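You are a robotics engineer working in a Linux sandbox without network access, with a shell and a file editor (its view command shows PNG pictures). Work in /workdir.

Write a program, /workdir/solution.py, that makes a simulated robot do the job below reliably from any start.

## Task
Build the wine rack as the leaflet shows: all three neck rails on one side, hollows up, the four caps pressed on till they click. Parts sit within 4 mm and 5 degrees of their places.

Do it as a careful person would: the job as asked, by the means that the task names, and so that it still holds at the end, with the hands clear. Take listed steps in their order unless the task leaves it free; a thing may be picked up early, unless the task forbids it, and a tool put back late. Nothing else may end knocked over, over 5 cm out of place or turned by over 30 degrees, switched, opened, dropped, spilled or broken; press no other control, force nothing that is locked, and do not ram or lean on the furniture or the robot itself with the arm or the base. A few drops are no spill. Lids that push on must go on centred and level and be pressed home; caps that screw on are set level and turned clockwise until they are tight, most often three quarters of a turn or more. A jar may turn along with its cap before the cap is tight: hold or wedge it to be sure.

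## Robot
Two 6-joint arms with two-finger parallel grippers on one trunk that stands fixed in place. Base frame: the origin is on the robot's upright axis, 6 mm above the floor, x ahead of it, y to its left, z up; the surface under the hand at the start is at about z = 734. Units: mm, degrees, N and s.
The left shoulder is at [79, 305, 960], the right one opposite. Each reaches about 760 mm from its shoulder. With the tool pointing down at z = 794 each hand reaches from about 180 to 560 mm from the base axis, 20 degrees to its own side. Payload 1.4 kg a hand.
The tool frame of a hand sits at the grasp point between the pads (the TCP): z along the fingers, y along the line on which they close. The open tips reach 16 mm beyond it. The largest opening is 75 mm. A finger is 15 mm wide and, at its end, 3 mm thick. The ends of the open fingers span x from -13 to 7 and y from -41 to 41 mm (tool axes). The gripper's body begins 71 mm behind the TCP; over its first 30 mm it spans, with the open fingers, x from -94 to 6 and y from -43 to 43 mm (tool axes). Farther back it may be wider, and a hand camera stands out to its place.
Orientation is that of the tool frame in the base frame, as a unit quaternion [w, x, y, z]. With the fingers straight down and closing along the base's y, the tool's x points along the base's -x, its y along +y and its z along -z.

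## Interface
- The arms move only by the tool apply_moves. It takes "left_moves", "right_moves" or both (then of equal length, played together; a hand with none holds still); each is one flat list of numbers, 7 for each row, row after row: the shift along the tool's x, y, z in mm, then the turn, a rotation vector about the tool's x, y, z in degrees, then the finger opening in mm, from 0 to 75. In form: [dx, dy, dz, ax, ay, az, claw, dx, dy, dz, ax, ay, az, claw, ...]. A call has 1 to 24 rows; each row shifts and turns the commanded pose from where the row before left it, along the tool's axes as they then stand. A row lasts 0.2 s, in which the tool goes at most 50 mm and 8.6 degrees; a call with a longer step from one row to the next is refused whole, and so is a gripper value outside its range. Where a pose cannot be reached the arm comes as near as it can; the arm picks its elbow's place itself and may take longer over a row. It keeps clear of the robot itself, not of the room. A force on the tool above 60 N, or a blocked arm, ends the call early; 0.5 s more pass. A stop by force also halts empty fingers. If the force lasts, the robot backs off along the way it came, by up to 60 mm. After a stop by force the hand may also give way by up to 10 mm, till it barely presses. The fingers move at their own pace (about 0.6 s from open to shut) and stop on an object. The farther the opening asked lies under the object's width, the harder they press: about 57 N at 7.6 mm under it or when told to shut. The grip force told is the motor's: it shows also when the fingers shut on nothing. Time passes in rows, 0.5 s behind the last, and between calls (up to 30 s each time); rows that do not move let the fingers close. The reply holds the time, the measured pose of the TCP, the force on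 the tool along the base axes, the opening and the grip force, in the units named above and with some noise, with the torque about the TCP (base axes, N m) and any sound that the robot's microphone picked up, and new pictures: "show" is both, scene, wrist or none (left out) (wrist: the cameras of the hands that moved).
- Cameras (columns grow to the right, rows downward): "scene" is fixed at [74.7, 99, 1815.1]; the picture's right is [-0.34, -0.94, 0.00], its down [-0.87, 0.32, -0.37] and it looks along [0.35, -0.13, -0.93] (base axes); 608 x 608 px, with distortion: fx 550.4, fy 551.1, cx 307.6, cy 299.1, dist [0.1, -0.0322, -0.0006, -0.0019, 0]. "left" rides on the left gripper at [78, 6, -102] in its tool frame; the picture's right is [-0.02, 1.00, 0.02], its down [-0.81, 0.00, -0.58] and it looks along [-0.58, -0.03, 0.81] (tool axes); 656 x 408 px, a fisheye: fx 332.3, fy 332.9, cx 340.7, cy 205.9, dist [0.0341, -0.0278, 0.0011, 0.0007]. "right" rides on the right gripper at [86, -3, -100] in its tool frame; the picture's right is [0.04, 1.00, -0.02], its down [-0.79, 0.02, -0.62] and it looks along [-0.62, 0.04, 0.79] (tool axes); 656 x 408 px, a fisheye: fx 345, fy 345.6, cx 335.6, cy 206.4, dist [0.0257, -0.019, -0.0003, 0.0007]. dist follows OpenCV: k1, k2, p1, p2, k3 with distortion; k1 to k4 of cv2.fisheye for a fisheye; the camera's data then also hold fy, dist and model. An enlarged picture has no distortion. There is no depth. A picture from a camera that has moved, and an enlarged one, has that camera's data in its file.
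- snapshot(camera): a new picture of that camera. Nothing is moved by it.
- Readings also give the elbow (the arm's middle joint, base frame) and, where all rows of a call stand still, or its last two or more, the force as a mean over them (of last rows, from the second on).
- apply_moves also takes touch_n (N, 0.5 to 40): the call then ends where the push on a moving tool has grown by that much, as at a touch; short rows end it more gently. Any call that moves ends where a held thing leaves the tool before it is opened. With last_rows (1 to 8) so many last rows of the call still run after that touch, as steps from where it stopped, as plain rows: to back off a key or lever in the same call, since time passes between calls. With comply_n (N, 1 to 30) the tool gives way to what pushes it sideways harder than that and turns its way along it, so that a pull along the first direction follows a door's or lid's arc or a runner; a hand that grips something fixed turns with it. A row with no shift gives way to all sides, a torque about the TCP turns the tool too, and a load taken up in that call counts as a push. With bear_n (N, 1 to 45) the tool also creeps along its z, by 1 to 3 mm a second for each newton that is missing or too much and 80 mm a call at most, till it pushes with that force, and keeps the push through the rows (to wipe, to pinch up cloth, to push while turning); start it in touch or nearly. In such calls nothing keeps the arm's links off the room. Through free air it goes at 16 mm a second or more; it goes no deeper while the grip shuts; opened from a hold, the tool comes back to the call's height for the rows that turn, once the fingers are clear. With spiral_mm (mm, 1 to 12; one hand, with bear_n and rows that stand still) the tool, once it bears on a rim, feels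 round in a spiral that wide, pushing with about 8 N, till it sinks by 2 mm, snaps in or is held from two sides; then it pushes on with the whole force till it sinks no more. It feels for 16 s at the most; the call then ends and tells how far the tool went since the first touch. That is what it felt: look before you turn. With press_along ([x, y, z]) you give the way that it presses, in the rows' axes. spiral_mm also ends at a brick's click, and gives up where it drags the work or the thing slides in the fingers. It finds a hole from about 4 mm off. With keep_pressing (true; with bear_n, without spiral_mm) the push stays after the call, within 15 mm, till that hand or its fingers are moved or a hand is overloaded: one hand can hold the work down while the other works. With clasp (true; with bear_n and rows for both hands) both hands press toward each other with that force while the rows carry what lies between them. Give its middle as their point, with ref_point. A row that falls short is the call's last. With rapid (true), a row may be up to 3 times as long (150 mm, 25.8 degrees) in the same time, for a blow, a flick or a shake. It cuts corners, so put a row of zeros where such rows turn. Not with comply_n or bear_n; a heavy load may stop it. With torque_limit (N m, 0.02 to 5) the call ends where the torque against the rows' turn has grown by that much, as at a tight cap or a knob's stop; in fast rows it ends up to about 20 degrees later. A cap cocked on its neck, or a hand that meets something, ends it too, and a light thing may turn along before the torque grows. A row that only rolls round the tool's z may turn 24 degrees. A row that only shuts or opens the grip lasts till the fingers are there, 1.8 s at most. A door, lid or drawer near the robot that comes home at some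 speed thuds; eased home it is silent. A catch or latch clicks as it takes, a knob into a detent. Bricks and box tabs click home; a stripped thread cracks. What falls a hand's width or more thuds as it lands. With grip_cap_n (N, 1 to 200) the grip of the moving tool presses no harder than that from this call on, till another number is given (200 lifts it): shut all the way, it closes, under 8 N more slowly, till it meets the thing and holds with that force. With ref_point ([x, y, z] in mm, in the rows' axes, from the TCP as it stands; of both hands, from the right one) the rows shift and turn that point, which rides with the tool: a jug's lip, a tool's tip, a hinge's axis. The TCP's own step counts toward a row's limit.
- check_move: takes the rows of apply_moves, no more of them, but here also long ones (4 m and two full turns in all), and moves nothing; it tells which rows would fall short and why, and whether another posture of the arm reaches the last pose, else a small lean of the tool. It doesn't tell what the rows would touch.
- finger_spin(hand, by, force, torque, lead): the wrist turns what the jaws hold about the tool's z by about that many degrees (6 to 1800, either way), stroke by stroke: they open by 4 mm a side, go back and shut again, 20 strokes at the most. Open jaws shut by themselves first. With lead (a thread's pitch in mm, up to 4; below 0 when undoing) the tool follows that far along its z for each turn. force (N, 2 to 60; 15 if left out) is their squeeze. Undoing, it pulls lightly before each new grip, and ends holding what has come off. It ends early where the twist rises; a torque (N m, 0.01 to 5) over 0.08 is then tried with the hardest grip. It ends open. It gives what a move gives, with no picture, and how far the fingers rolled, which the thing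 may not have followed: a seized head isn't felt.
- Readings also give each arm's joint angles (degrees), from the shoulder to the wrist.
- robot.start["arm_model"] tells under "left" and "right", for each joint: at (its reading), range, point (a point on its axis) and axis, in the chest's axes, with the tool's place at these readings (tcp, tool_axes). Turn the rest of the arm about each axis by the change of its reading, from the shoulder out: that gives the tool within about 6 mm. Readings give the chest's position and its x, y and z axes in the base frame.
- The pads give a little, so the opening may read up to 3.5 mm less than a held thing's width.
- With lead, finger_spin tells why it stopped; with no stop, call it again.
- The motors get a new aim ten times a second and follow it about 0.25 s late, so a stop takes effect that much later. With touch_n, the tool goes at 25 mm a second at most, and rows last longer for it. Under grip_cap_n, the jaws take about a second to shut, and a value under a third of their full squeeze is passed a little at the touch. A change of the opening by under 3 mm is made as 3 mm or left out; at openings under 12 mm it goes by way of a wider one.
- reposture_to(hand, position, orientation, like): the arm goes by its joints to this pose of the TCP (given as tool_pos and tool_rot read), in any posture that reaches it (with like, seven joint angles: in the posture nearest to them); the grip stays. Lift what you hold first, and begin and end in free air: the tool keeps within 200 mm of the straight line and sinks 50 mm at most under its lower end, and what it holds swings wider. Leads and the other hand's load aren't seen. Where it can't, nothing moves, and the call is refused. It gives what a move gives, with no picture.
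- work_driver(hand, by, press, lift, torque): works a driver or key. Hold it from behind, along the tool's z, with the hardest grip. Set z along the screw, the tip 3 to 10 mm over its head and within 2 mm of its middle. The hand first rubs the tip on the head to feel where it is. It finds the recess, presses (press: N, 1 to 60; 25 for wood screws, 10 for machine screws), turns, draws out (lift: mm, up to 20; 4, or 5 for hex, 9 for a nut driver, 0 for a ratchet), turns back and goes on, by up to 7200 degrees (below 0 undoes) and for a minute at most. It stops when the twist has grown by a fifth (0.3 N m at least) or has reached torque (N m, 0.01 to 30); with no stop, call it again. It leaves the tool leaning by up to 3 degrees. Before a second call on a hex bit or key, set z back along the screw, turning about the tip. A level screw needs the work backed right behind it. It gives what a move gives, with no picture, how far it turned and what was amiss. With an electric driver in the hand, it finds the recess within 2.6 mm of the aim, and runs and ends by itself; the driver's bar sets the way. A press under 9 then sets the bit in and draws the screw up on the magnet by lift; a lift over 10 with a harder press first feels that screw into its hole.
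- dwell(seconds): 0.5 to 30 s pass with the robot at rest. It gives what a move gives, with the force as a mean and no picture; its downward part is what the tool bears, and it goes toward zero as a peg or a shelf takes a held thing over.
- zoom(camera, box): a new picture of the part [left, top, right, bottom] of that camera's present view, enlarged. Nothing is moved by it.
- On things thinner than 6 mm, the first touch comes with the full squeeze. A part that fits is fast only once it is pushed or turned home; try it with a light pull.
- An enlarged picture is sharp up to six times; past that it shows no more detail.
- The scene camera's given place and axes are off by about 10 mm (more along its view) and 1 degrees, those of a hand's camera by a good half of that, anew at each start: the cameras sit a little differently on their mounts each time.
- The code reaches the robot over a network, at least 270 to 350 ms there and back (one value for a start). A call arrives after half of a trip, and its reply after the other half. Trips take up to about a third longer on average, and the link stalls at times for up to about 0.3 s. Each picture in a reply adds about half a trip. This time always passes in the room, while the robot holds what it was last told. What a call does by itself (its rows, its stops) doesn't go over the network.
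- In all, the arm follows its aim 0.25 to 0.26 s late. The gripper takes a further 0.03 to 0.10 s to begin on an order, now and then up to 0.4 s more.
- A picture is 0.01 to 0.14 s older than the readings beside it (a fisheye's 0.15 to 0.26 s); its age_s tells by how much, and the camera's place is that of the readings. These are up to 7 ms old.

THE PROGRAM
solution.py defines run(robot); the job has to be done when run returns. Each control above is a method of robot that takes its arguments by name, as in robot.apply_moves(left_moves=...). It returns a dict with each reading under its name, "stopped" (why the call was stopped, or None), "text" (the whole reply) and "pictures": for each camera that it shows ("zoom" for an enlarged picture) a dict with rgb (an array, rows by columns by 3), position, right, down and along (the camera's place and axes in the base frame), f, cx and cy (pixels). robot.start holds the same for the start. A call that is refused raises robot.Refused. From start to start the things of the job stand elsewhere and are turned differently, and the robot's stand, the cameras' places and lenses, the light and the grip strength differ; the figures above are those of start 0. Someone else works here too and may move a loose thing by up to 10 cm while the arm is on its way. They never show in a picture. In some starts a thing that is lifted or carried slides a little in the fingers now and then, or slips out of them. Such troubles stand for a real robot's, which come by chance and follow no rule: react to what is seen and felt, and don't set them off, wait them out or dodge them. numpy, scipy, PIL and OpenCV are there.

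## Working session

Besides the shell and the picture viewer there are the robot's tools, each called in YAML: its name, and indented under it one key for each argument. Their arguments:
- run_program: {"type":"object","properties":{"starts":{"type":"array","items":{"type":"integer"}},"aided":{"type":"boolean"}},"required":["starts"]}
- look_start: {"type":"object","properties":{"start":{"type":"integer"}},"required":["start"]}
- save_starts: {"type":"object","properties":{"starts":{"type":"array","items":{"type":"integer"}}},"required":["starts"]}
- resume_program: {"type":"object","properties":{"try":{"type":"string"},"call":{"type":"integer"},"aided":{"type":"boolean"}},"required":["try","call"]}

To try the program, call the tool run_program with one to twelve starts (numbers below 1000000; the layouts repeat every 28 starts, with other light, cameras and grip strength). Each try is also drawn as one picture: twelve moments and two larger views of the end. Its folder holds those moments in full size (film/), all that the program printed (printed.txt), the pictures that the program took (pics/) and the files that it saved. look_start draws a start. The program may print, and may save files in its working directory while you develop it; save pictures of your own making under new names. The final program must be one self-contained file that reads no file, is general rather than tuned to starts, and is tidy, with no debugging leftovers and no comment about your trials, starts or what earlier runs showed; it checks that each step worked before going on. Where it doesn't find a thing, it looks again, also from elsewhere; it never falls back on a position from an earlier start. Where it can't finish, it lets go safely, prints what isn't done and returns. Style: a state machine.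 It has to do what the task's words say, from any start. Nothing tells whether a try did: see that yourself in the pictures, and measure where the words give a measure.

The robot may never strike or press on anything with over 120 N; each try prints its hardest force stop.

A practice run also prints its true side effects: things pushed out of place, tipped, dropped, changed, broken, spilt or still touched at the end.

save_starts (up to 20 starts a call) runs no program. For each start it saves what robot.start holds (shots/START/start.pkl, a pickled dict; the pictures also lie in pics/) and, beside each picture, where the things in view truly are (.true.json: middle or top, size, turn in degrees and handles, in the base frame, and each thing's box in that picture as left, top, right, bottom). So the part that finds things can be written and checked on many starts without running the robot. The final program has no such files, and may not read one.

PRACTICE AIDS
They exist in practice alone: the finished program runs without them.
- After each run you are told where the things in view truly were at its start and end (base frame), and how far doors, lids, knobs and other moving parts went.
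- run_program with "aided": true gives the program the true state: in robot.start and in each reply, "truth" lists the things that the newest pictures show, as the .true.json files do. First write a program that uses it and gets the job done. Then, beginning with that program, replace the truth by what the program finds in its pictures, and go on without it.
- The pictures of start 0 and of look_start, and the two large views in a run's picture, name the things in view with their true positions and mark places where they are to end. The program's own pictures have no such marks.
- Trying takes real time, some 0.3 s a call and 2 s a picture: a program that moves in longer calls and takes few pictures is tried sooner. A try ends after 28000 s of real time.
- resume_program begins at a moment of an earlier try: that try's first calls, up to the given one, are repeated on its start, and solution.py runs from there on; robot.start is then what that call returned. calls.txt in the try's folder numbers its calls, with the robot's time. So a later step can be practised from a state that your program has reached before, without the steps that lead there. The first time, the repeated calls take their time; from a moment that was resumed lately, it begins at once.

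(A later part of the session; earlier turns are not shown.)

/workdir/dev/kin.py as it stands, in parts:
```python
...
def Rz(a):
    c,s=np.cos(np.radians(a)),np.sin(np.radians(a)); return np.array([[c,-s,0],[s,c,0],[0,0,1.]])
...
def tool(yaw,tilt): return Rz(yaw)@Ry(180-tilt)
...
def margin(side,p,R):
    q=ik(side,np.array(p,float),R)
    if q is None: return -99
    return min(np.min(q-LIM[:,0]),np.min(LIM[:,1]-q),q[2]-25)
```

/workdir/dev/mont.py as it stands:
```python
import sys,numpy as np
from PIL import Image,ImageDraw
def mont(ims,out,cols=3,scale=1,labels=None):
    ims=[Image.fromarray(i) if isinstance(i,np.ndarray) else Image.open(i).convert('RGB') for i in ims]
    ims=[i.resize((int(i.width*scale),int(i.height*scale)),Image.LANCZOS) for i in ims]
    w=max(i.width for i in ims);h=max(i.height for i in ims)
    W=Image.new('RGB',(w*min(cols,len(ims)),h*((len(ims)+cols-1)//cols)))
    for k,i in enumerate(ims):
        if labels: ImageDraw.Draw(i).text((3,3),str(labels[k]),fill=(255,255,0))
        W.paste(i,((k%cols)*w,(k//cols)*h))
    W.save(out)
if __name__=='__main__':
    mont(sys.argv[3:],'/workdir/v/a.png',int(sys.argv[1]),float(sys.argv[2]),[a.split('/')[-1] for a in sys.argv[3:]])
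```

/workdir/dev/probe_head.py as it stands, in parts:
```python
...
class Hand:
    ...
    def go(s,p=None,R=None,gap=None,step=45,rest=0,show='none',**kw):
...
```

View /workdir/v/a.png

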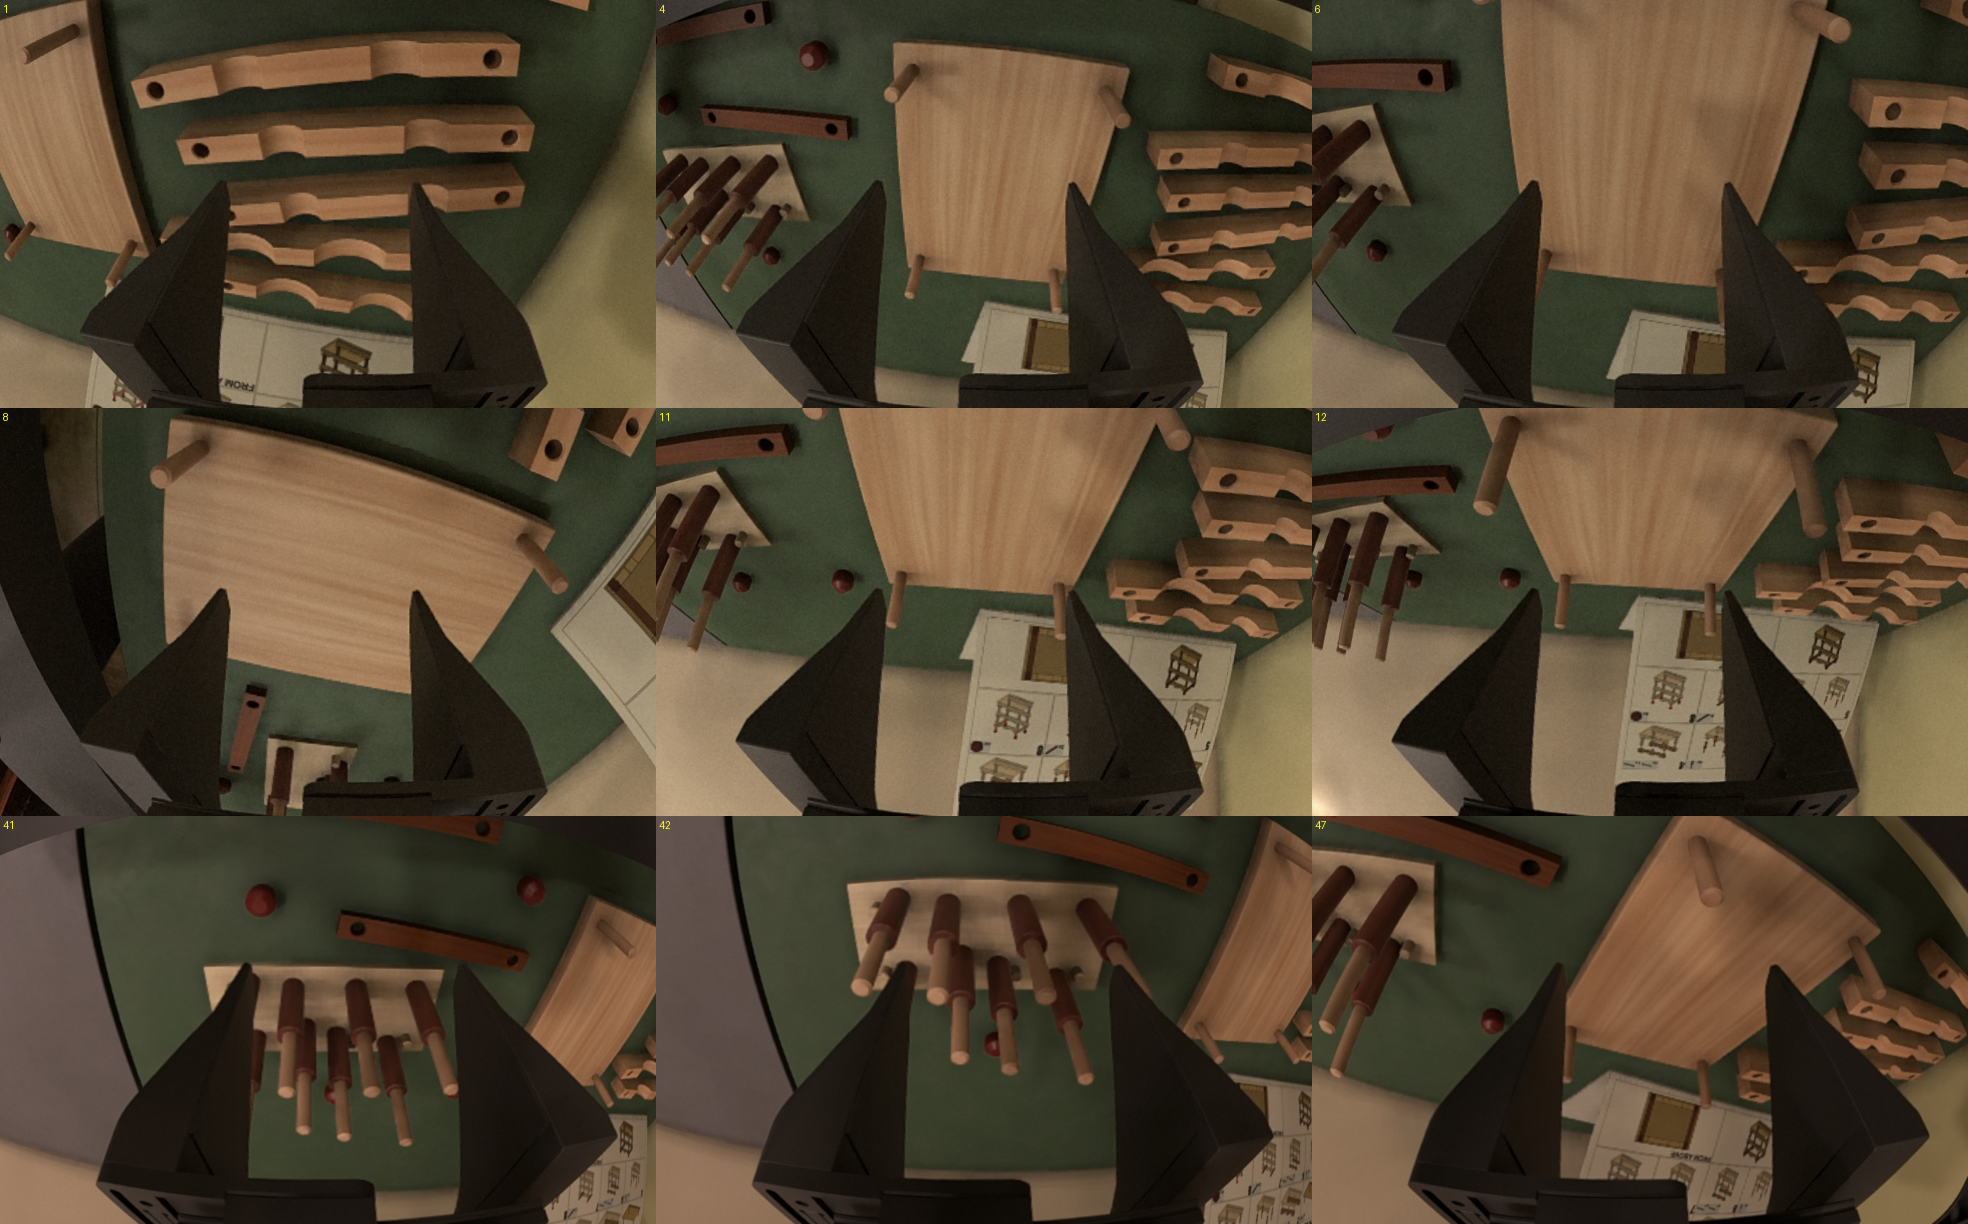

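```bash
cd /workdir
cd dev; cat > fit0.py <<'E'
import numpy as np, cv2
from kin import *
def pose(R=np.eye(3),p=(0,0,0)):
    T=np.eye(4);T[:3,:3]=R;T[:3,3]=p;return T
inv=np.linalg.inv
def ap(T,P): return P@T[:3,:3].T+T[:3,3]
def unit(v): return v/(np.linalg.norm(v,axis=-1,keepdims=True)+1e-12)
def twist(v): return pose(Rot.from_rotvec(v[3:],degrees=True).as_matrix(),v[:3])
def untwist(T): return np.r_[T[:3,3],Rot.from_matrix(T[:3,:3]).as_rotvec(degrees=True)]
class View:
    def __init__(s,p):
        s.rgb=p['rgb'];s.f=np.array([p['f'],p.get('fy',p['f'])]);s.c=np.array([p['cx'],p['cy']]);s.k=p.get('dist');s.fish=p.get('model')=='fisheye'
        s.T=pose(Rot.from_matrix(np.c_[p['right'],p['down'],p['along']]).as_matrix(),p['position']); s.T0=s.T.copy()
        r,g,b=np.moveaxis(s.rgb.astype(np.float32),2,0)
        s.img=np.dstack([.35*r+.5*g+.15*b,1.5*(r-g),.7*(g-b)])
        s.block=np.zeros(r.shape,bool)
    def px(s,P):
        if not s.fish: return P[...,:2]/np.maximum(P[...,2:],1e-3)*s.f+s.c
        r=np.hypot(P[...,0],P[...,1])+1e-9;t=np.arctan2(r,P[...,2]);t=np.minimum(t,1.5)
        return P[...,:2]*(t*np.polyval([*s.k[::-1],1],t*t)/r)[...,None]*s.f+s.c
    def ray(s,uv):
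        m=(uv-s.c)/s.f
        if not s.fish: return unit(np.concatenate([m,np.ones_like(m[...,:1])],-1))
        d=np.linalg.norm(m,axis=-1,keepdims=True)+1e-9;t=d
        for i in range(6): t=d/np.polyval([*s.k[::-1],1],t*t)
        return np.concatenate([m/d*np.sin(t),np.cos(t)],-1)
class Prism:
    "top profile z(x) extruded over y, flat bottom"
    def __init__(s,xs,zs,w,counts=None,step=6):
        s.xs,s.zs,s.w=np.array(xs,float),np.array(zs,float),w/2
        V=np.c_[np.r_[xs[0],xs,xs[-1]],np.zeros(len(xs)+2),np.r_[0,zs,0]]
        D=np.roll(V,-1,0)-V;N=unit(np.cross(D,[0,1,0]));E=[];Y=np.array([0,1.,0])
        def line(a,b,n1,n2):
            n=max(1,int(np.linalg.norm(b-a)/step+.37))
            for u in (np.arange(n)+.5)/n: E.append([a+u*(b-a),unit(b-a),n1,n2])
        for i in range(len(V)):
            for sg in(-1,1): line(V[i]+sg*s.w*Y,V[i]+D[i]+sg*s.w*Y,N[i],sg*Y)
            if N[i]@N[i-1]<.93: line(V[i]-s.w*Y,V[i]+s.w*Y,N[i],N[i-1])
        s.E=np.array(E)
    def edges(s,eye): return s.E
    def hides(s,eye,P):
        d=eye-P;L=np.linalg.norm(d,axis=1,keepdims=True);d=d/L+1e-9
        a=(np.array([s.xs[0],-s.w,0])-P)/d;b=(np.array([s.xs[-1],s.w,s.zs.max()])-P)/d
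        t0=np.maximum(np.minimum(a,b).max(1),1.);t1=np.minimum(np.maximum(a,b).min(1),L[:,0]);h=t0<t1
        if len(s.xs)>2 and h.any():
            Q=P[h,None]+d[h,None]*np.linspace(t0[h],t1[h],9).T[...,None]
            h[h]=(Q[...,2]<np.interp(Q[...,0],s.xs,s.zs)).any(1)
        return h
def ring(xy,r,z,n1,n2,n=16):
    a=(np.arange(n)+.5)*2*np.pi/n;u=np.c_[np.cos(a),np.sin(a),0*a];Z=np.array([0,0,1.])
    return np.stack([np.r_[xy,z]+r*u,np.cross(Z,u),n1[0]*u+n1[1]*Z,n2[0]*u+n2[1]*Z],1)
class Lathe:
    def __init__(s,xy,prof,step=5):
        s.o=np.r_[xy,0.];s.prof=np.array(prof,float);D=np.diff(s.prof,axis=0);s.step=step
        s.N=np.vstack([[0,-1],unit(np.c_[D[:,1],-D[:,0]]),[0,1]])
        s.E=np.concatenate([ring(xy,r,z,s.N[i],s.N[i+1]) for i,(r,z) in enumerate(s.prof)])
    def edges(s,eye):
        e=eye-s.o;d=np.hypot(e[0],e[1]);az=np.arctan2(e[1],e[0]);out=[s.E]
        for a,b,n in zip(s.prof,s.prof[1:],s.N[1:]):
            if n[0]<.1: continue
            c=(a[0]+n[1]/n[0]*(a[1]-e[2]))/d
            if abs(c)>=1: continue
            m=max(1,int(np.linalg.norm(b-a)/s.step+.37));rz=a+((np.arange(m)+.5)/m)[:,None]*(b-a)
            for sg in(-1,1):
                t=az+sg*np.arccos(c);B=np.array([[np.cos(t),np.sin(t),0],[0,0,1]]);P=s.o+rz@B;v=unit(eye-P)
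                out.append(np.stack([P,np.tile(unit(b-a)@B,(m,1)),unit(n@B+v),unit(n@B-v)],1))
        return np.concatenate(out)
    def hides(s,eye,P):
        d=eye-P;L=np.linalg.norm(d,axis=1);d=d/L[:,None]+1e-9;Q=P-s.o;h=np.zeros(len(P),bool)
        tc=-(Q[:,:2]*d[:,:2]).sum(1)/(d[:,:2]**2).sum(1)
        for a,b in zip(s.prof,s.prof[1:]):
            if b[1]<=a[1]: continue
            ta,tb=(a[1]-Q[:,2])/d[:,2],(b[1]-Q[:,2])/d[:,2]
            t0=np.maximum(np.minimum(ta,tb),.7);t1=np.minimum(np.maximum(ta,tb),L)
            for t in (np.clip(tc,t0,t1),t0,t1):
                X=Q+d*t[:,None]; h|=(t0<t1)&(np.hypot(X[:,0],X[:,1])<np.interp(X[:,2],[a[1],b[1]],[a[0],b[0]])-.1)
        return h
class Hole:
    def __init__(s,xy,r,z): s.E=ring(xy,r,z,(0,1),(0,1))
    def edges(s,eye): return s.E
    def hides(s,eye,P): return np.zeros(len(P),bool)
G=dict(bl=135,bw=194,bt=16,px=112,py=78,pr=6.5,ph=76,ch=1.5,chz=2,rl=130,rw=22,rh=34,hr=7.5,bx=50,bhw=35,bd=14,nx=50,nhw=16,nd=7,ur=11,ub=68,uh=128,tl=97,tw=22,th=12,cr=13.5,c1=14,c2=22,cr2=6,hz=8)
def shape(kind,g):
    class A: pass
    a=A();a.__dict__.update(g)
    if kind=='base': return [Prism([-a.bl,a.bl],[a.bt]*2,a.bw)]+[Lathe((i*a.px,j*a.py),[(a.pr,a.bt),(a.pr,a.ph-a.chz),(a.pr-a.ch,a.ph)]) for i in(-1,1) for j in(-1,1)]
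    if kind in('neck','bottle'):
        c,hw,d=(a.nx,a.nhw,a.nd) if kind=='neck' else (a.bx,a.bhw,a.bd)
        R=(hw*hw+d*d)/2/d;x=np.linspace(-hw,hw,9 if kind=='neck' else 13);z=a.rh-d+R-np.sqrt(R*R-x*x)
        return [Prism(np.r_[-a.rl,x-c,x+c,a.rl],np.r_[a.rh,z,z,a.rh],a.rw)]+[Hole((i*a.px,0),a.hr,a.rh) for i in(-1,1)]
    if kind=='tie': return [Prism([-a.tl,a.tl],[a.th]*2,a.tw)]+[Hole((i*a.py,0),a.hr,a.th) for i in(-1,1)]
    if kind=='upright': return [Lathe((0,0),[(a.ur,0),(a.ur,a.ub),(a.pr,a.ub),(a.pr,a.uh-a.chz),(a.pr-a.ch,a.uh)])]
    if kind=='cap': return [Lathe((0,0),[(a.cr,0),(a.cr,a.c1),(a.cr2,a.c2)])]
def samples(v,parts,shapes,s):
    "parts: list of (kind,T). returns dict"
    out=[];S=np.diag([s,s,s,1])
    Ts=[inv(v.T)@T@S for k,T in parts];Is=[inv(T) for T in Ts];h,w=v.rgb.shape[:2]
    for i,(k,T) in enumerate(parts):
        eye=Is[i][:3,3]
        E=np.concatenate([so.edges(eye) for so in shapes[k]]);d=unit(eye-E[:,0])
        a,b=(E[:,2]*d).sum(1),(E[:,3]*d).sum(1)
        P=ap(Ts[i],E[:,0]);uv=v.px(P);t=v.px(ap(Ts[i],E[:,0]+.1*E[:,1]))-uv
        ok=(np.maximum(a,b)>.05)&(uv>3).all(1)&(uv<[w-4,h-4]).all(1)&(np.abs((E[:,1]*d).sum(1))<.97)
        ok[ok]=~v.block[uv[ok,1].astype(int),uv[ok,0].astype(int)]
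        out.append(np.c_[np.full(len(E),i),np.arange(len(E)),E[:,0],P,uv,unit(t),np.minimum(a,b)<0][ok])
    O=np.concatenate(out)
    for i,(k,T) in enumerate(parts):
        for so in shapes[k]: O=O[~so.hides(Is[i][:3,3],ap(Is[i],O[:,5:8]))]
    return dict(part=O[:,0].astype(int),idx=O[:,1].astype(int),X=O[:,2:5],P=O[:,5:8],uv=O[:,8:10],t=O[:,10:12],sil=O[:,12]>0)
def measure(v,S,rng,thr=2.5):
    uv,t=S['uv'],S['t'];n=np.c_[-t[:,1],t[:,0]];d=np.arange(-rng-2,rng+2.1,.5)
    pr=0
    for a in(-2,-1,0,1,2):
        Q=(uv[:,None]+a*t[:,None]+d[None,:,None]*n[:,None]).astype(np.float32)
        pr=pr+cv2.remap(v.img,Q[...,0],Q[...,1],cv2.INTER_CUBIC,borderMode=cv2.BORDER_REPLICATE)/5
    from scipy.ndimage import gaussian_filter1d
    g=np.linalg.norm(gaussian_filter1d(pr,1.4,axis=1,order=1),axis=2)*2
    m=g[:,1:-1];pk=(m>g[:,:-2])&(m>=g[:,2:])&(m>thr)&(np.abs(d[1:-1])<=rng)
    sc=pk*np.minimum(m,12)*np.exp(-.5*(d[1:-1]/(rng*.5))**2)
    k=sc.argmax(1)+1;i=np.arange(len(k));a,b,c=g[i,k-1],g[i,k],g[i,k+1]
    off=d[k]+.25*(a-c)/(a-2*b+c-1e-9);ok=sc.max(1)>0;off=np.where(ok,off,0)
    m=uv+off[:,None]*n
    S['off']=off;S['m']=m;S['w']=ok*np.minimum(b/10,1);S['n']=unit(np.cross(v.ray(m-t),v.ray(m+t)));return S
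def draw(v,S,z=2,gain=1.4):
    im=cv2.resize(np.clip(v.rgb*gain,0,255).astype(np.uint8),None,fx=z,fy=z,interpolation=cv2.INTER_CUBIC)
    for u,t in zip(S['uv'],S['t']):
        a,b=((u-t*1.+.5)*z-.5)*16,((u+t*1.+.5)*z-.5)*16
        cv2.line(im,tuple(a.astype(int)),tuple(b.astype(int)),(0,255,255),1,cv2.LINE_AA,4)
    return im
def fitcam(v,parts,shapes,s,rngs=(16,12,8,6,4,3,2,2)):
    for rng in rngs:
        S=measure(v,samples(v,parts,shapes,s),rng)
        P,n=S['P'],S['n'];k=v.f[0]/np.linalg.norm(P,axis=1);r=(P*n).sum(1)*k
        J=-np.c_[n,np.cross(P,n)*np.pi/180]*k[:,None];x=np.zeros(6);L=np.diag(1/np.array([3,3,3,2,2,2.])**2)*rng
        for it in range(6):
            w=S['w']/(1+((r+J@x)/(rng*.25))**2)**2
            x=-np.linalg.solve(J.T@(J*w[:,None])+L,J.T@(w*r))
        v.T=v.T@twist(x)
    return S
def coarse(v,parts,shapes,s,span=7):
    gx=cv2.Sobel(cv2.GaussianBlur(v.img,(0,0),1),-1,1,0)/8;gy=cv2.Sobel(cv2.GaussianBlur(v.img,(0,0),1),-1,0,1)/8
    M=[]
    for a in np.arange(8)*np.pi/8:
        m=np.linalg.norm(-np.sin(a)*gx+np.cos(a)*gy,axis=2)-1.5*np.linalg.norm(np.cos(a)*gx+np.sin(a)*gy,axis=2)
        M.append(cv2.GaussianBlur(cv2.dilate(np.clip(m,0,8)*~v.block,np.ones((5,5))),(0,0),2))
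    M=np.array(M);S=samples(v,parts,shapes,s);k=S['sil'];b=np.round(np.arctan2(S['t'][k,1],S['t'][k,0])/np.pi*8).astype(int)%8
    C=np.array([(a,b_,c) for a in np.arange(-span,span+.1,.7) for b_ in np.arange(-span,span+.1,.7) for c in (-4,-2,0,2,4)])
    uv=v.px(S['P'][k]@Rot.from_rotvec(C,degrees=True).as_matrix()).round().astype(int)
    sc=M[b,np.clip(uv[...,1],0,407),np.clip(uv[...,0],0,655)].mean(1)
    v.T=v.T@twist(np.r_[0,0,0,C[sc.argmax()]])
KIND={'wine rack base':'base','neck rail':'neck','bottle rail':'bottle','rack upright':'upright','side tie':'tie'}
def truth(n):
    import json
    T={}
    for c in ['scene','left','right']:
        for t in json.load(open(f'/workdir/shots/{n}/pics/000_{c}.true.json'))['things']: T[(t['name'],tuple(t['centre']))]=t
    T=list(T.values())
    s=np.mean([t['size'][0]/{'base':270,'neck':260,'tie':194}[KIND[t['name']]] for t in T if KIND[t['name']] in('base','neck','tie')])
    return [(KIND[t['name']],pose(Rz(t['yaw']),[*t['centre'][:2],t['foot_top_z'][0]])) for t in T],s
np.set_printoptions(suppress=True,precision=2,linewidth=200)
E
cat > t2.py <<'E'
from fit0 import *
import pickle,time
from mont import mont
st,D=pickle.load(open('../runs/005_start16/data.pkl','rb'))
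parts,s=truth(16);shapes={k:shape(k,G) for k in ['base','neck','bottle','upright','tie','cap']}
V=[View(d[1]['pictures'][d[0]]) for d in D]
for side in('left','right'):
    vs=[v for v,d in zip(V,D) if d[0]==side]
    m=np.percentile([v.rgb.max(2) for v in vs[:16]],80,axis=0)<62;m[:140]=0
    m=cv2.morphologyEx(m.astype(np.uint8),cv2.MORPH_OPEN,np.ones((5,5)));m=np.maximum.accumulate(m,0)
    for v in vs: v.block=cv2.dilate(m,np.ones((9,9)))>0
ims=[]
for i,(v,d) in enumerate(zip(V,D)):
    t=time.time();coarse(v,parts,shapes,s);S=fitcam(v,parts,shapes,s)
    E=v.T@inv(v.T0);p=np.array(d[1][d[0]+'_tool_pos'])
    print(i,len(S['w']),round(np.mean((S['w']>0)&(abs(S['off'])<1)),2),ap(E,p)-p,untwist(E)[3:],round(time.time()-t,1))
    if i in(1,4,12,42): ims.append(draw(v,S,1.5))
mont(ims,'../v/a.png',2)
pickle.dump(V,open('V005.pkl','wb'))
E
python3 t2.py
```

```text
0 1361 0.7 [-1.71  6.79 -3.79] [ 0.48 -2.43 -0.54] 0.5
1 1099 0.61 [-0.46  5.8  -2.12] [ 0.3  -2.05 -0.58] 0.4
2 829 0.67 [-0.21  4.54 -2.1 ] [ 0.66 -1.98 -0.23] 0.3
3 1417 0.66 [-0.4   4.88 -3.6 ] [-0.33 -2.28 -0.8 ] 0.4
4 1923 0.73 [-1.45  1.89 -3.46] [-0.65 -1.61 -0.76] 0.7
5 1382 0.72 [-1.47  1.35 -3.34] [-0.53 -1.59 -0.79] 0.4
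6 889 0.69 [-0.76  2.39 -3.4 ] [-0.5  -1.51 -0.9 ] 0.4
7 691 0.62 [ 3.21  2.65 -3.98] [-0.74 -1.5  -0.64] 0.3
8 476 0.67 [ 5.73 -1.57 -2.02] [-0.8  -1.14 -0.99] 0.3
9 566 0.69 [ 2.91 -0.79 -3.  ] [-1.34 -1.86 -0.38] 0.3
10 864 0.7 [ 4.93  0.62 -1.45] [-0.47 -1.98 -0.95] 0.4
11 1111 0.68 [-0.8   3.32 -1.51] [-0.2  -1.52 -0.88] 0.4
12 1339 0.66 [-0.51  3.15 -1.8 ] [-0.16 -1.42 -0.83] 0.5
13 977 0.75 [-4.57  2.29 -2.9 ] [-0.37 -1.66 -0.85] 0.4
14 800 0.75 [-4.74  0.76 -1.64] [-0.5  -1.05 -0.61] 0.4
15 1376 0.7 [-1.24  2.03 -3.49] [-0.51 -1.56 -0.85] 0.5
16 1377 0.7 [-1.3   2.37 -3.43] [-0.52 -1.58 -0.84] 0.5
17 1367 0.7 [-1.03  0.73 -2.92] [-0.39 -1.55 -0.75] 0.4
18 1365 0.7 [-1.07  0.72 -2.96] [-0.39 -1.56 -0.76] 0.4
19 1355 0.69 [-1.34  2.5  -3.21] [-0.52 -1.66 -0.86] 0.4
20 1352 0.71 [-1.23  2.   -3.15] [-0.47 -1.61 -0.84] 0.5
21 1353 0.7 [-1.3   2.63 -3.24] [-0.51 -1.63 -0.84] 0.4
22 1357 0.7 [-0.79  2.77 -3.62] [-0.46 -1.58 -0.72] 0.4
23 1364 0.72 [-0.73  1.74 -3.09] [-0.36 -1.5  -0.49] 0.4
24 1371 0.71 [-0.84  1.15 -3.07] [-0.37 -1.53 -0.65] 0.4
25 1371 0.7 [-0.86  0.79 -3.25] [-0.35 -1.53 -0.74] 0.5
26 1374 0.71 [-1.06  1.66 -3.33] [-0.46 -1.56 -0.84] 0.4
27 1366 0.7 [-0.94  0.78 -3.12] [-0.35 -1.51 -0.78] 0.4
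28 1365 0.71 [-0.77  2.09 -3.15] [-0.39 -1.59 -0.62] 0.4
29 1365 0.7 [-0.73  1.86 -3.13] [-0.36 -1.58 -0.61] 0.4
30 1368 0.7 [-0.5   2.15 -3.26] [-0.39 -1.54 -0.47] 0.5
31 1374 0.71 [-0.73  2.02 -2.93] [-0.37 -1.51 -0.46] 0.4
32 1379 0.7 [-0.72  1.79 -2.91] [-0.39 -1.56 -0.48] 0.4
33 1385 0.71 [-0.64  1.59 -3.04] [-0.39 -1.52 -0.52] 0.4
34 1390 0.71 [-0.53  1.32 -2.67] [-0.37 -1.48 -0.55] 0.5
35 1397 0.72 [-0.68  1.48 -3.03] [-0.37 -1.51 -0.56] 0.5
36 1400 0.71 [-0.78  1.4  -2.91] [-0.38 -1.51 -0.58] 0.4
37 1393 0.72 [-0.95  1.26 -2.69] [-0.38 -1.54 -0.61] 0.4
38 1384 0.71 [-0.44  1.67 -3.21] [-0.36 -1.5  -0.57] 0.4
39 1376 0.71 [-0.34  1.4  -2.83] [-0.35 -1.46 -0.5 ] 0.4
40 535 0.81 [ 4.81  5.59 -7.51] [ 1.52 -1.06  0.59] 0.3
41 1010 0.78 [ 3.93  3.97 -8.33] [ 1.59 -0.37  0.65] 0.4
42 911 0.73 [ 4.28  4.05 -7.94] [ 1.46 -0.68  0.49] 0.4
43 1221 0.76 [-1.05  7.23 -8.71] [1.17 0.18 0.6 ] 0.4
44 938 0.79 [ 0.64  6.75 -7.44] [0.9  0.61 1.09] 0.4
45 1015 0.76 [ 0.21  6.44 -8.06] [0.7  0.34 1.02] 0.4
46 1141 0.77 [-0.41  6.29 -7.82] [0.55 0.24 1.45] 0.4
47 1122 0.73 [ 4.44  4.02 -9.09] [0.64 0.14 0.69] 0.4
48 1142 0.74 [-5.06  6.13 -7.47] [0.71 0.42 1.08] 0.4
```

View /workdir/v/a.png

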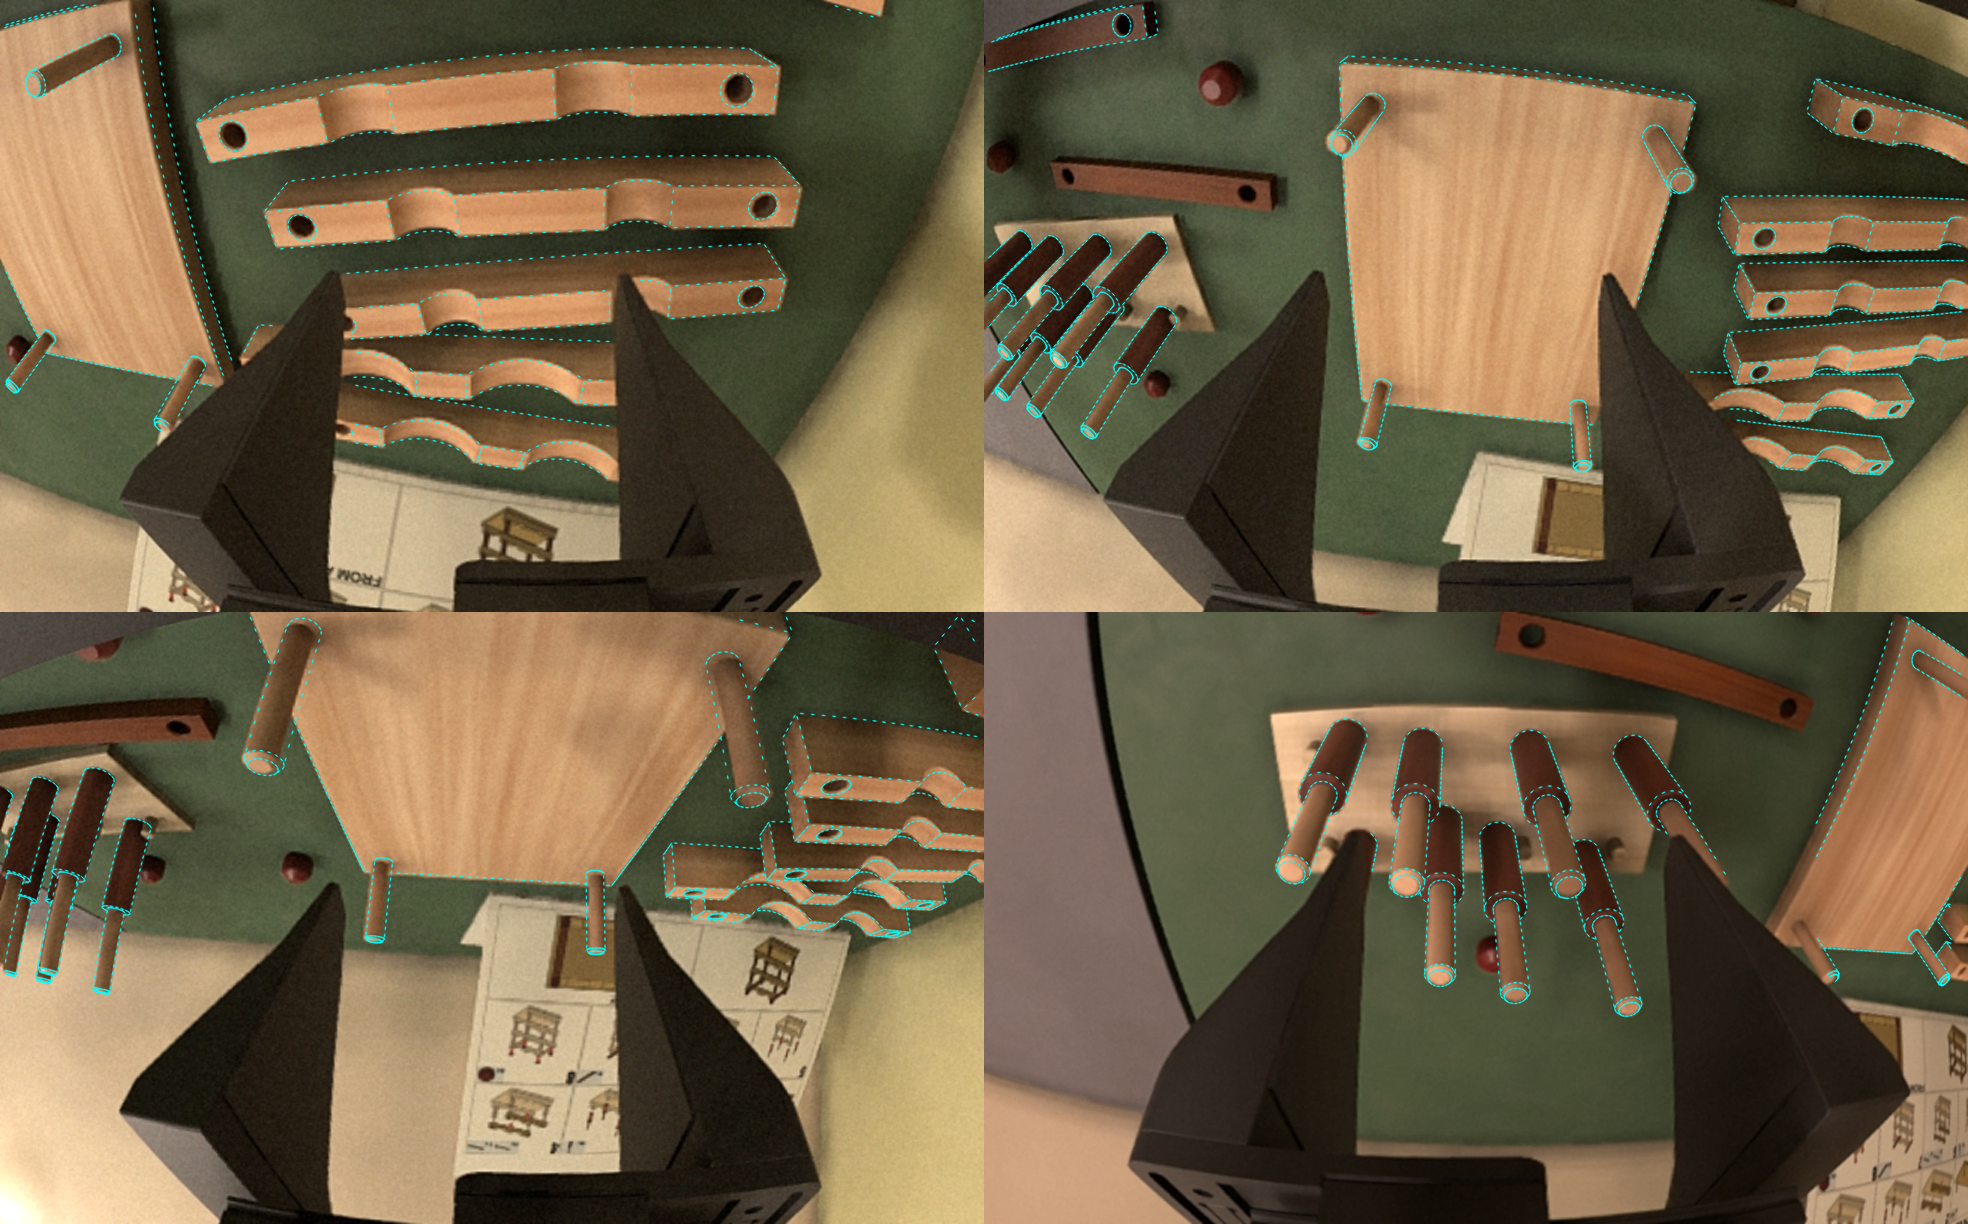

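```bash
cd /workdir/dev; cat > ba0.py <<'E'
from fit0 import *
def ba(V,parts,s,g,keys,rngs):
    g=dict(g);nv,npart,ng=len(V),len(parts),len(keys);N=6*nv+6*npart+ng
    kinds=set(k for k,T in parts);P0=[T.copy() for k,T in parts]
    for rng in rngs:
        sh={k:shape(k,g) for k in kinds};dsh=[{k:shape(k,{**g,q:g[q]+1e-4}) for k in kinds} for q in keys]
        H=np.zeros((N,N));b=np.zeros(N);res=[]
        for iv,v in enumerate(V):
            z=max(1,v.f[0]/700)
            S=measure(v,samples(v,parts,sh,s),round(rng*z));P,n=S['P'],S['n'];k=v.f[0]/np.linalg.norm(P,axis=1)/z;r=(P*n).sum(1)*k
            J=np.zeros((len(r),N));J[:,6*iv:6*iv+6]=-np.c_[n,np.cross(P,n)*np.pi/180]*k[:,None]
            for ip,(kind,T) in enumerate(parts):
                m=S['part']==ip
                if not m.any(): continue
                C=inv(v.T)@T;nl=n[m]@C[:3,:3]*k[m,None];X=S['X'][m]*s
                J[m,6*nv+6*ip:6*nv+6*ip+6]=np.c_[nl,np.cross(X,nl)*np.pi/180];eye=inv(C)[:3,3]/s
                E0=np.concatenate([so.edges(eye) for so in sh[kind]])
                for q in range(ng):
                    E=np.concatenate([so.edges(eye) for so in dsh[q][kind]])
                    if len(E)==len(E0): J[m,6*nv+6*npart+q]=((E[S['idx'][m],0]-S['X'][m])*nl).sum(1)*s/1e-4
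            w=S['w']/(1+(r/(rng*.3))**2)**2;H+=J.T@(J*w[:,None]);b+=J.T@(w*r);res+=list(r[S['w']>.5])
        H+=np.eye(N)*.05
        for ip,(kind,T) in enumerate(parts):
            sl=slice(6*nv+6*ip,6*nv+6*ip+6);W=1/np.array([1,1,1 if kind=='upright' else .01,.01,.01,1])**2
            if kind=='cap': W[:2]=.01
            H[sl,sl]+=np.diag(W);b[sl]+=W*untwist(inv(P0[ip])@T)
        x=-np.linalg.solve(H,b)*1.3
        for iv,v in enumerate(V): v.T=v.T@twist(x[6*iv:6*iv+6])
        parts=[(k,T@twist(x[6*nv+6*i:6*nv+6*i+6])) for i,(k,T) in enumerate(parts)]
        for q,k in enumerate(keys): g[k]+=x[6*nv+6*npart+q]
    print(np.median(np.abs(res)),{k:round(float(g[k]),2) for k in keys})
    return parts,g
E
cat > t3.py <<'E'
from ba0 import *
import pickle
V=pickle.load(open('V005.pkl','rb'));st,D=pickle.load(open('../runs/005_start16/data.pkl','rb'))
parts,s=truth(16);print(s)
v=V[41]
for uv in [(260,84),(530,74)]:
    d=v.T[:3,:3]@v.ray(np.array(uv,float));p=v.T[:3,3]+d*(760-v.T[2,3])/d[2];parts.append(('cap',pose(p=[p[0],p[1],749])))
keys=[k for k in G if k not in('rl','hz')]
G['pr']=6
parts,g=ba(V[:16]+V[40:],parts,s,G,keys,[4,4,3,3,3,2,2,2,2,2,2,2,2,2])
shapes={k:shape(k,g) for k in ['base','neck','bottle','upright','tie','cap']}
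for i,(v,d) in enumerate(zip(V,D)):
    S=fitcam(v,parts,shapes,s,(3,2,2,2))
    E=v.T@inv(v.T0);p=np.array(d[1][d[0]+'_tool_pos'])
    if 15<=i<40: print(i,len(S['w']),round(np.mean((S['w']>0)&(abs(S['off'])<1)),2),ap(E,p)-p,untwist(E)[3:])
pickle.dump((V,parts,g),open('V005b.pkl','wb'))
E
time python3 t3.py
```

```text
1.0040793608834846
0.16741217939992942 {'bl': 134.54, 'bw': 192.78, 'bt': 16.9, 'px': 112.05, 'py': 79.99, 'pr': 5.94, 'ph': 75.59, 'ch': 1.68, 'chz': 1.93, 'rw': 22.05, 'rh': 33.05, 'hr': 6.24, 'bx': 50.08, 'bhw': 31.93, 'bd': 15.81, 'nx': 50.06, 'nhw': 15.55, 'nd': 9.91, 'ur': 10.74, 'ub': 69.23, 'uh': 127.75, 'tl': 97.09, 'tw': 21.78, 'th': 11.07, 'cr': 12.45, 'c1': 14.71, 'c2': 21.35, 'cr2': 5.93}
15 1415 0.94 [-0.76  1.92 -4.21] [-0.6  -1.63 -0.82]
16 1416 0.93 [-0.76  2.04 -4.1 ] [-0.6  -1.64 -0.79]
17 1409 0.93 [-0.73  1.97 -3.75] [-0.6  -1.69 -0.81]
18 1405 0.94 [-0.75  1.93 -3.74] [-0.6  -1.69 -0.81]
19 1394 0.93 [-0.76  1.96 -3.75] [-0.59 -1.69 -0.81]
20 1394 0.94 [-0.76  1.96 -3.76] [-0.59 -1.69 -0.81]
21 1394 0.94 [-0.77  2.08 -3.77] [-0.59 -1.67 -0.78]
22 1400 0.94 [-0.28  2.5  -4.11] [-0.59 -1.64 -0.67]
23 1413 0.93 [-0.45  3.17 -4.04] [-0.59 -1.66 -0.56]
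24 1421 0.93 [-0.57  2.48 -3.87] [-0.59 -1.68 -0.72]
25 1418 0.92 [-0.53  2.1  -4.18] [-0.57 -1.67 -0.81]
26 1412 0.94 [-0.63  1.92 -4.03] [-0.6  -1.66 -0.82]
27 1408 0.93 [-0.61  1.95 -3.88] [-0.56 -1.64 -0.83]
28 1409 0.93 [-0.37  2.88 -3.71] [-0.57 -1.67 -0.64]
29 1408 0.93 [-0.38  2.86 -3.75] [-0.56 -1.68 -0.64]
30 1410 0.93 [-0.14  3.28 -4.04] [-0.58 -1.65 -0.52]
31 1422 0.93 [-0.43  3.36 -3.94] [-0.58 -1.67 -0.53]
32 1431 0.92 [-0.38  3.08 -3.79] [-0.6  -1.69 -0.55]
33 1435 0.93 [-0.34  2.83 -3.94] [-0.6  -1.67 -0.58]
34 1438 0.93 [-0.27  2.8  -3.72] [-0.6  -1.66 -0.63]
35 1445 0.94 [-0.38  2.82 -3.97] [-0.59 -1.67 -0.63]
36 1445 0.94 [-0.49  2.69 -3.86] [-0.59 -1.67 -0.64]
37 1444 0.94 [-0.67  2.58 -3.61] [-0.6  -1.69 -0.67]
38 1431 0.94 [-0.17  2.87 -4.07] [-0.57 -1.65 -0.62]
39 1418 0.94 [-0.15  3.   -3.85] [-0.59 -1.68 -0.58]
real	0m31.123s
user	0m54.324s
sys	0m0.519s
```

```bash
cd /workdir; (cat dev/kin.py; grep -v "from kin" dev/fit0.py; cat dev/probe_head.py) > dev/head2.py; cat >> dev/head2.py <<'E'
G.update({'bl': 135, 'bw': 194, 'bt': 17, 'px': 112, 'py': 80, 'pr': 6, 'ph': 76, 'ch': 1.8, 'chz': 2, 'rw': 22, 'rh': 34, 'hr': 6.3, 'bhw': 32, 'bd': 16, 'nhw': 15.5, 'nd': 10, 'ur': 11, 'ub': 70, 'cr': 12.5, 'c1': 14.7, 'c2': 21.4, 'cr2': 6})
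SH={k:shape(k,G) for k in ['base','neck','bottle','upright','tie','cap']}
def setup(robot):
    T=robot.start['truth']
    s=np.mean([t['size'][0]/{'base':270,'neck':260,'tie':194}[KIND[t['name']]] for t in T if KIND[t['name']] in('base','neck','tie')])
    return [(KIND[t['name']],pose(Rz(t['yaw']),[*t['centre'][:2],t['foot_top_z'][0]])) for t in T],s
E
cp dev/head2.py solution.py; cat >> solution.py <<'E'
def run(robot):
    L,Rr=Hand(robot,'left'),Hand(robot,'right')
    parts,s=setup(robot);D=[]
    def look(h,p=None,yaw=0,tilt=0,gap=None,tag=''):
        if p is not None and margin(h.side,p,tool(yaw,tilt))<2: print('UNREACH',p,yaw,tilt)
        r=h.go(p,None if p is None else tool(yaw,tilt),gap,rest=3,show='wrist'); D.append((h.side,r,tag)); h.v=View(r['pictures'][h.side])
    def loc(h):
        coarse(h.v,parts,SH,s);fitcam(h.v,parts,SH,s);h.E=h.v.T@inv(h.v.T0);return ap(h.E,h.p)-h.p
    def zoom(h,P,z,tag=''):
        u=h.v.px(ap(inv(h.v.T),np.array(P,float))) if len(P)==3 else np.array(P);w=np.array([328,204])/z;u=np.clip(u,w,[656,408]-w)
        r=robot.zoom(camera=h.side,box=[int(x) for x in np.r_[u-w,u+w]]);D.append((h.side,r,'z'+tag))
    look(L,(270,200,860))
    for g in (75,60,45,30,15,0):
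        look(L,gap=g,tag='finger'); zoom(L,(320,250),2.4,'finger')
    look(L,(280,200,900),gap=75);loc(L)
    B=parts[0][1]
    for i in(-1,1):
        for j in(-1,1): zoom(L,ap(B,np.array([i*112,j*80,50.])),4,'geo')
    look(L,(330,470,860));e=loc(L);T=parts[7][1]
    for x in(-112,-50,50,112): zoom(L,ap(T,np.array([x,0,25.])),4,'geo')
    look(L,(260,510,860));loc(L)
    for x in(-100,-40,40,100): zoom(L,ap(parts[2][1],np.array([x,0,25.])),3,'geo')
    look(L,(310,471,830),-85,0,45);e=loc(L);print(e)
    look(L,np.array([310,471,773])-e,-85,0);look(L,gap=0,tag='railgrip');look(L,(310,471,900),-85,0,tag='railheld')
    look(L,(380,150,1000),-70,80,tag='railheld')
    look(Rr,(400,-20,990),90,50,tag='other');zoom(Rr,(328,204),1.5,'other')
    robot.snapshot(camera='scene')
    look(Rr,(400,50,900),90,50,tag='other');zoom(Rr,ap(pose(L.R,L.p),np.array([112,0,24.])),3,'under')
    look(Rr,(300,-150,950),0,0);look(L,(310,471,900),-85,0)
    L.go(np.array([310,471,778])-e);L.go(np.array([310,471,768])-e,touch_n=8);look(L,gap=45);L.go((310,471,900))
    look(Rr,(340,-70,930),0,0,40);e=loc(Rr);print(e)
    for k in(3,4,9):
        zoom(Rr,ap(parts[k][1],np.array([0,0,110.])),4,'geo');zoom(Rr,ap(parts[k][1],np.array([0,0,40.])),4,'geo')
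    p=np.array([347,-62,865.])-e
    look(Rr,p,tag='upgrip');look(Rr,gap=0,tag='upgrip')
    for i in range(5): Rr.go(Rr.cp+[0,0,5])
    look(Rr,p+[0,0,90],tag='upheld');look(Rr,(380,-80,1020),70,80,tag='upheld')
    look(L,(420,120,1000),-100,50,75,tag='other');zoom(L,ap(pose(Rr.R,Rr.p),np.array([0,0,105.])),4,'under')
    look(L,(280,250,920),0,0,40);look(Rr,p+[0,0,90]);Rr.go(p+[0,0,25]);Rr.go(p,touch_n=10);Rr.go();look(Rr,tag='back')
    e=loc(L);P=ap(B,np.array([112,-80,55.])*s);print(P,e)
    look(L,P-e+[0,0,60]);e=loc(L);look(L,P-e);look(L,gap=0)
    for i in range(4): L.go(L.cp+[-4,0,0])
    for i in range(3): L.go(L.cp+[-20,0,0],step=10)
    look(L,gap=40);look(L,L.cp+[0,0,100])
    pickle.dump((robot.start,D),open('data.pkl','wb'))
E
```

```text
(no output)
```

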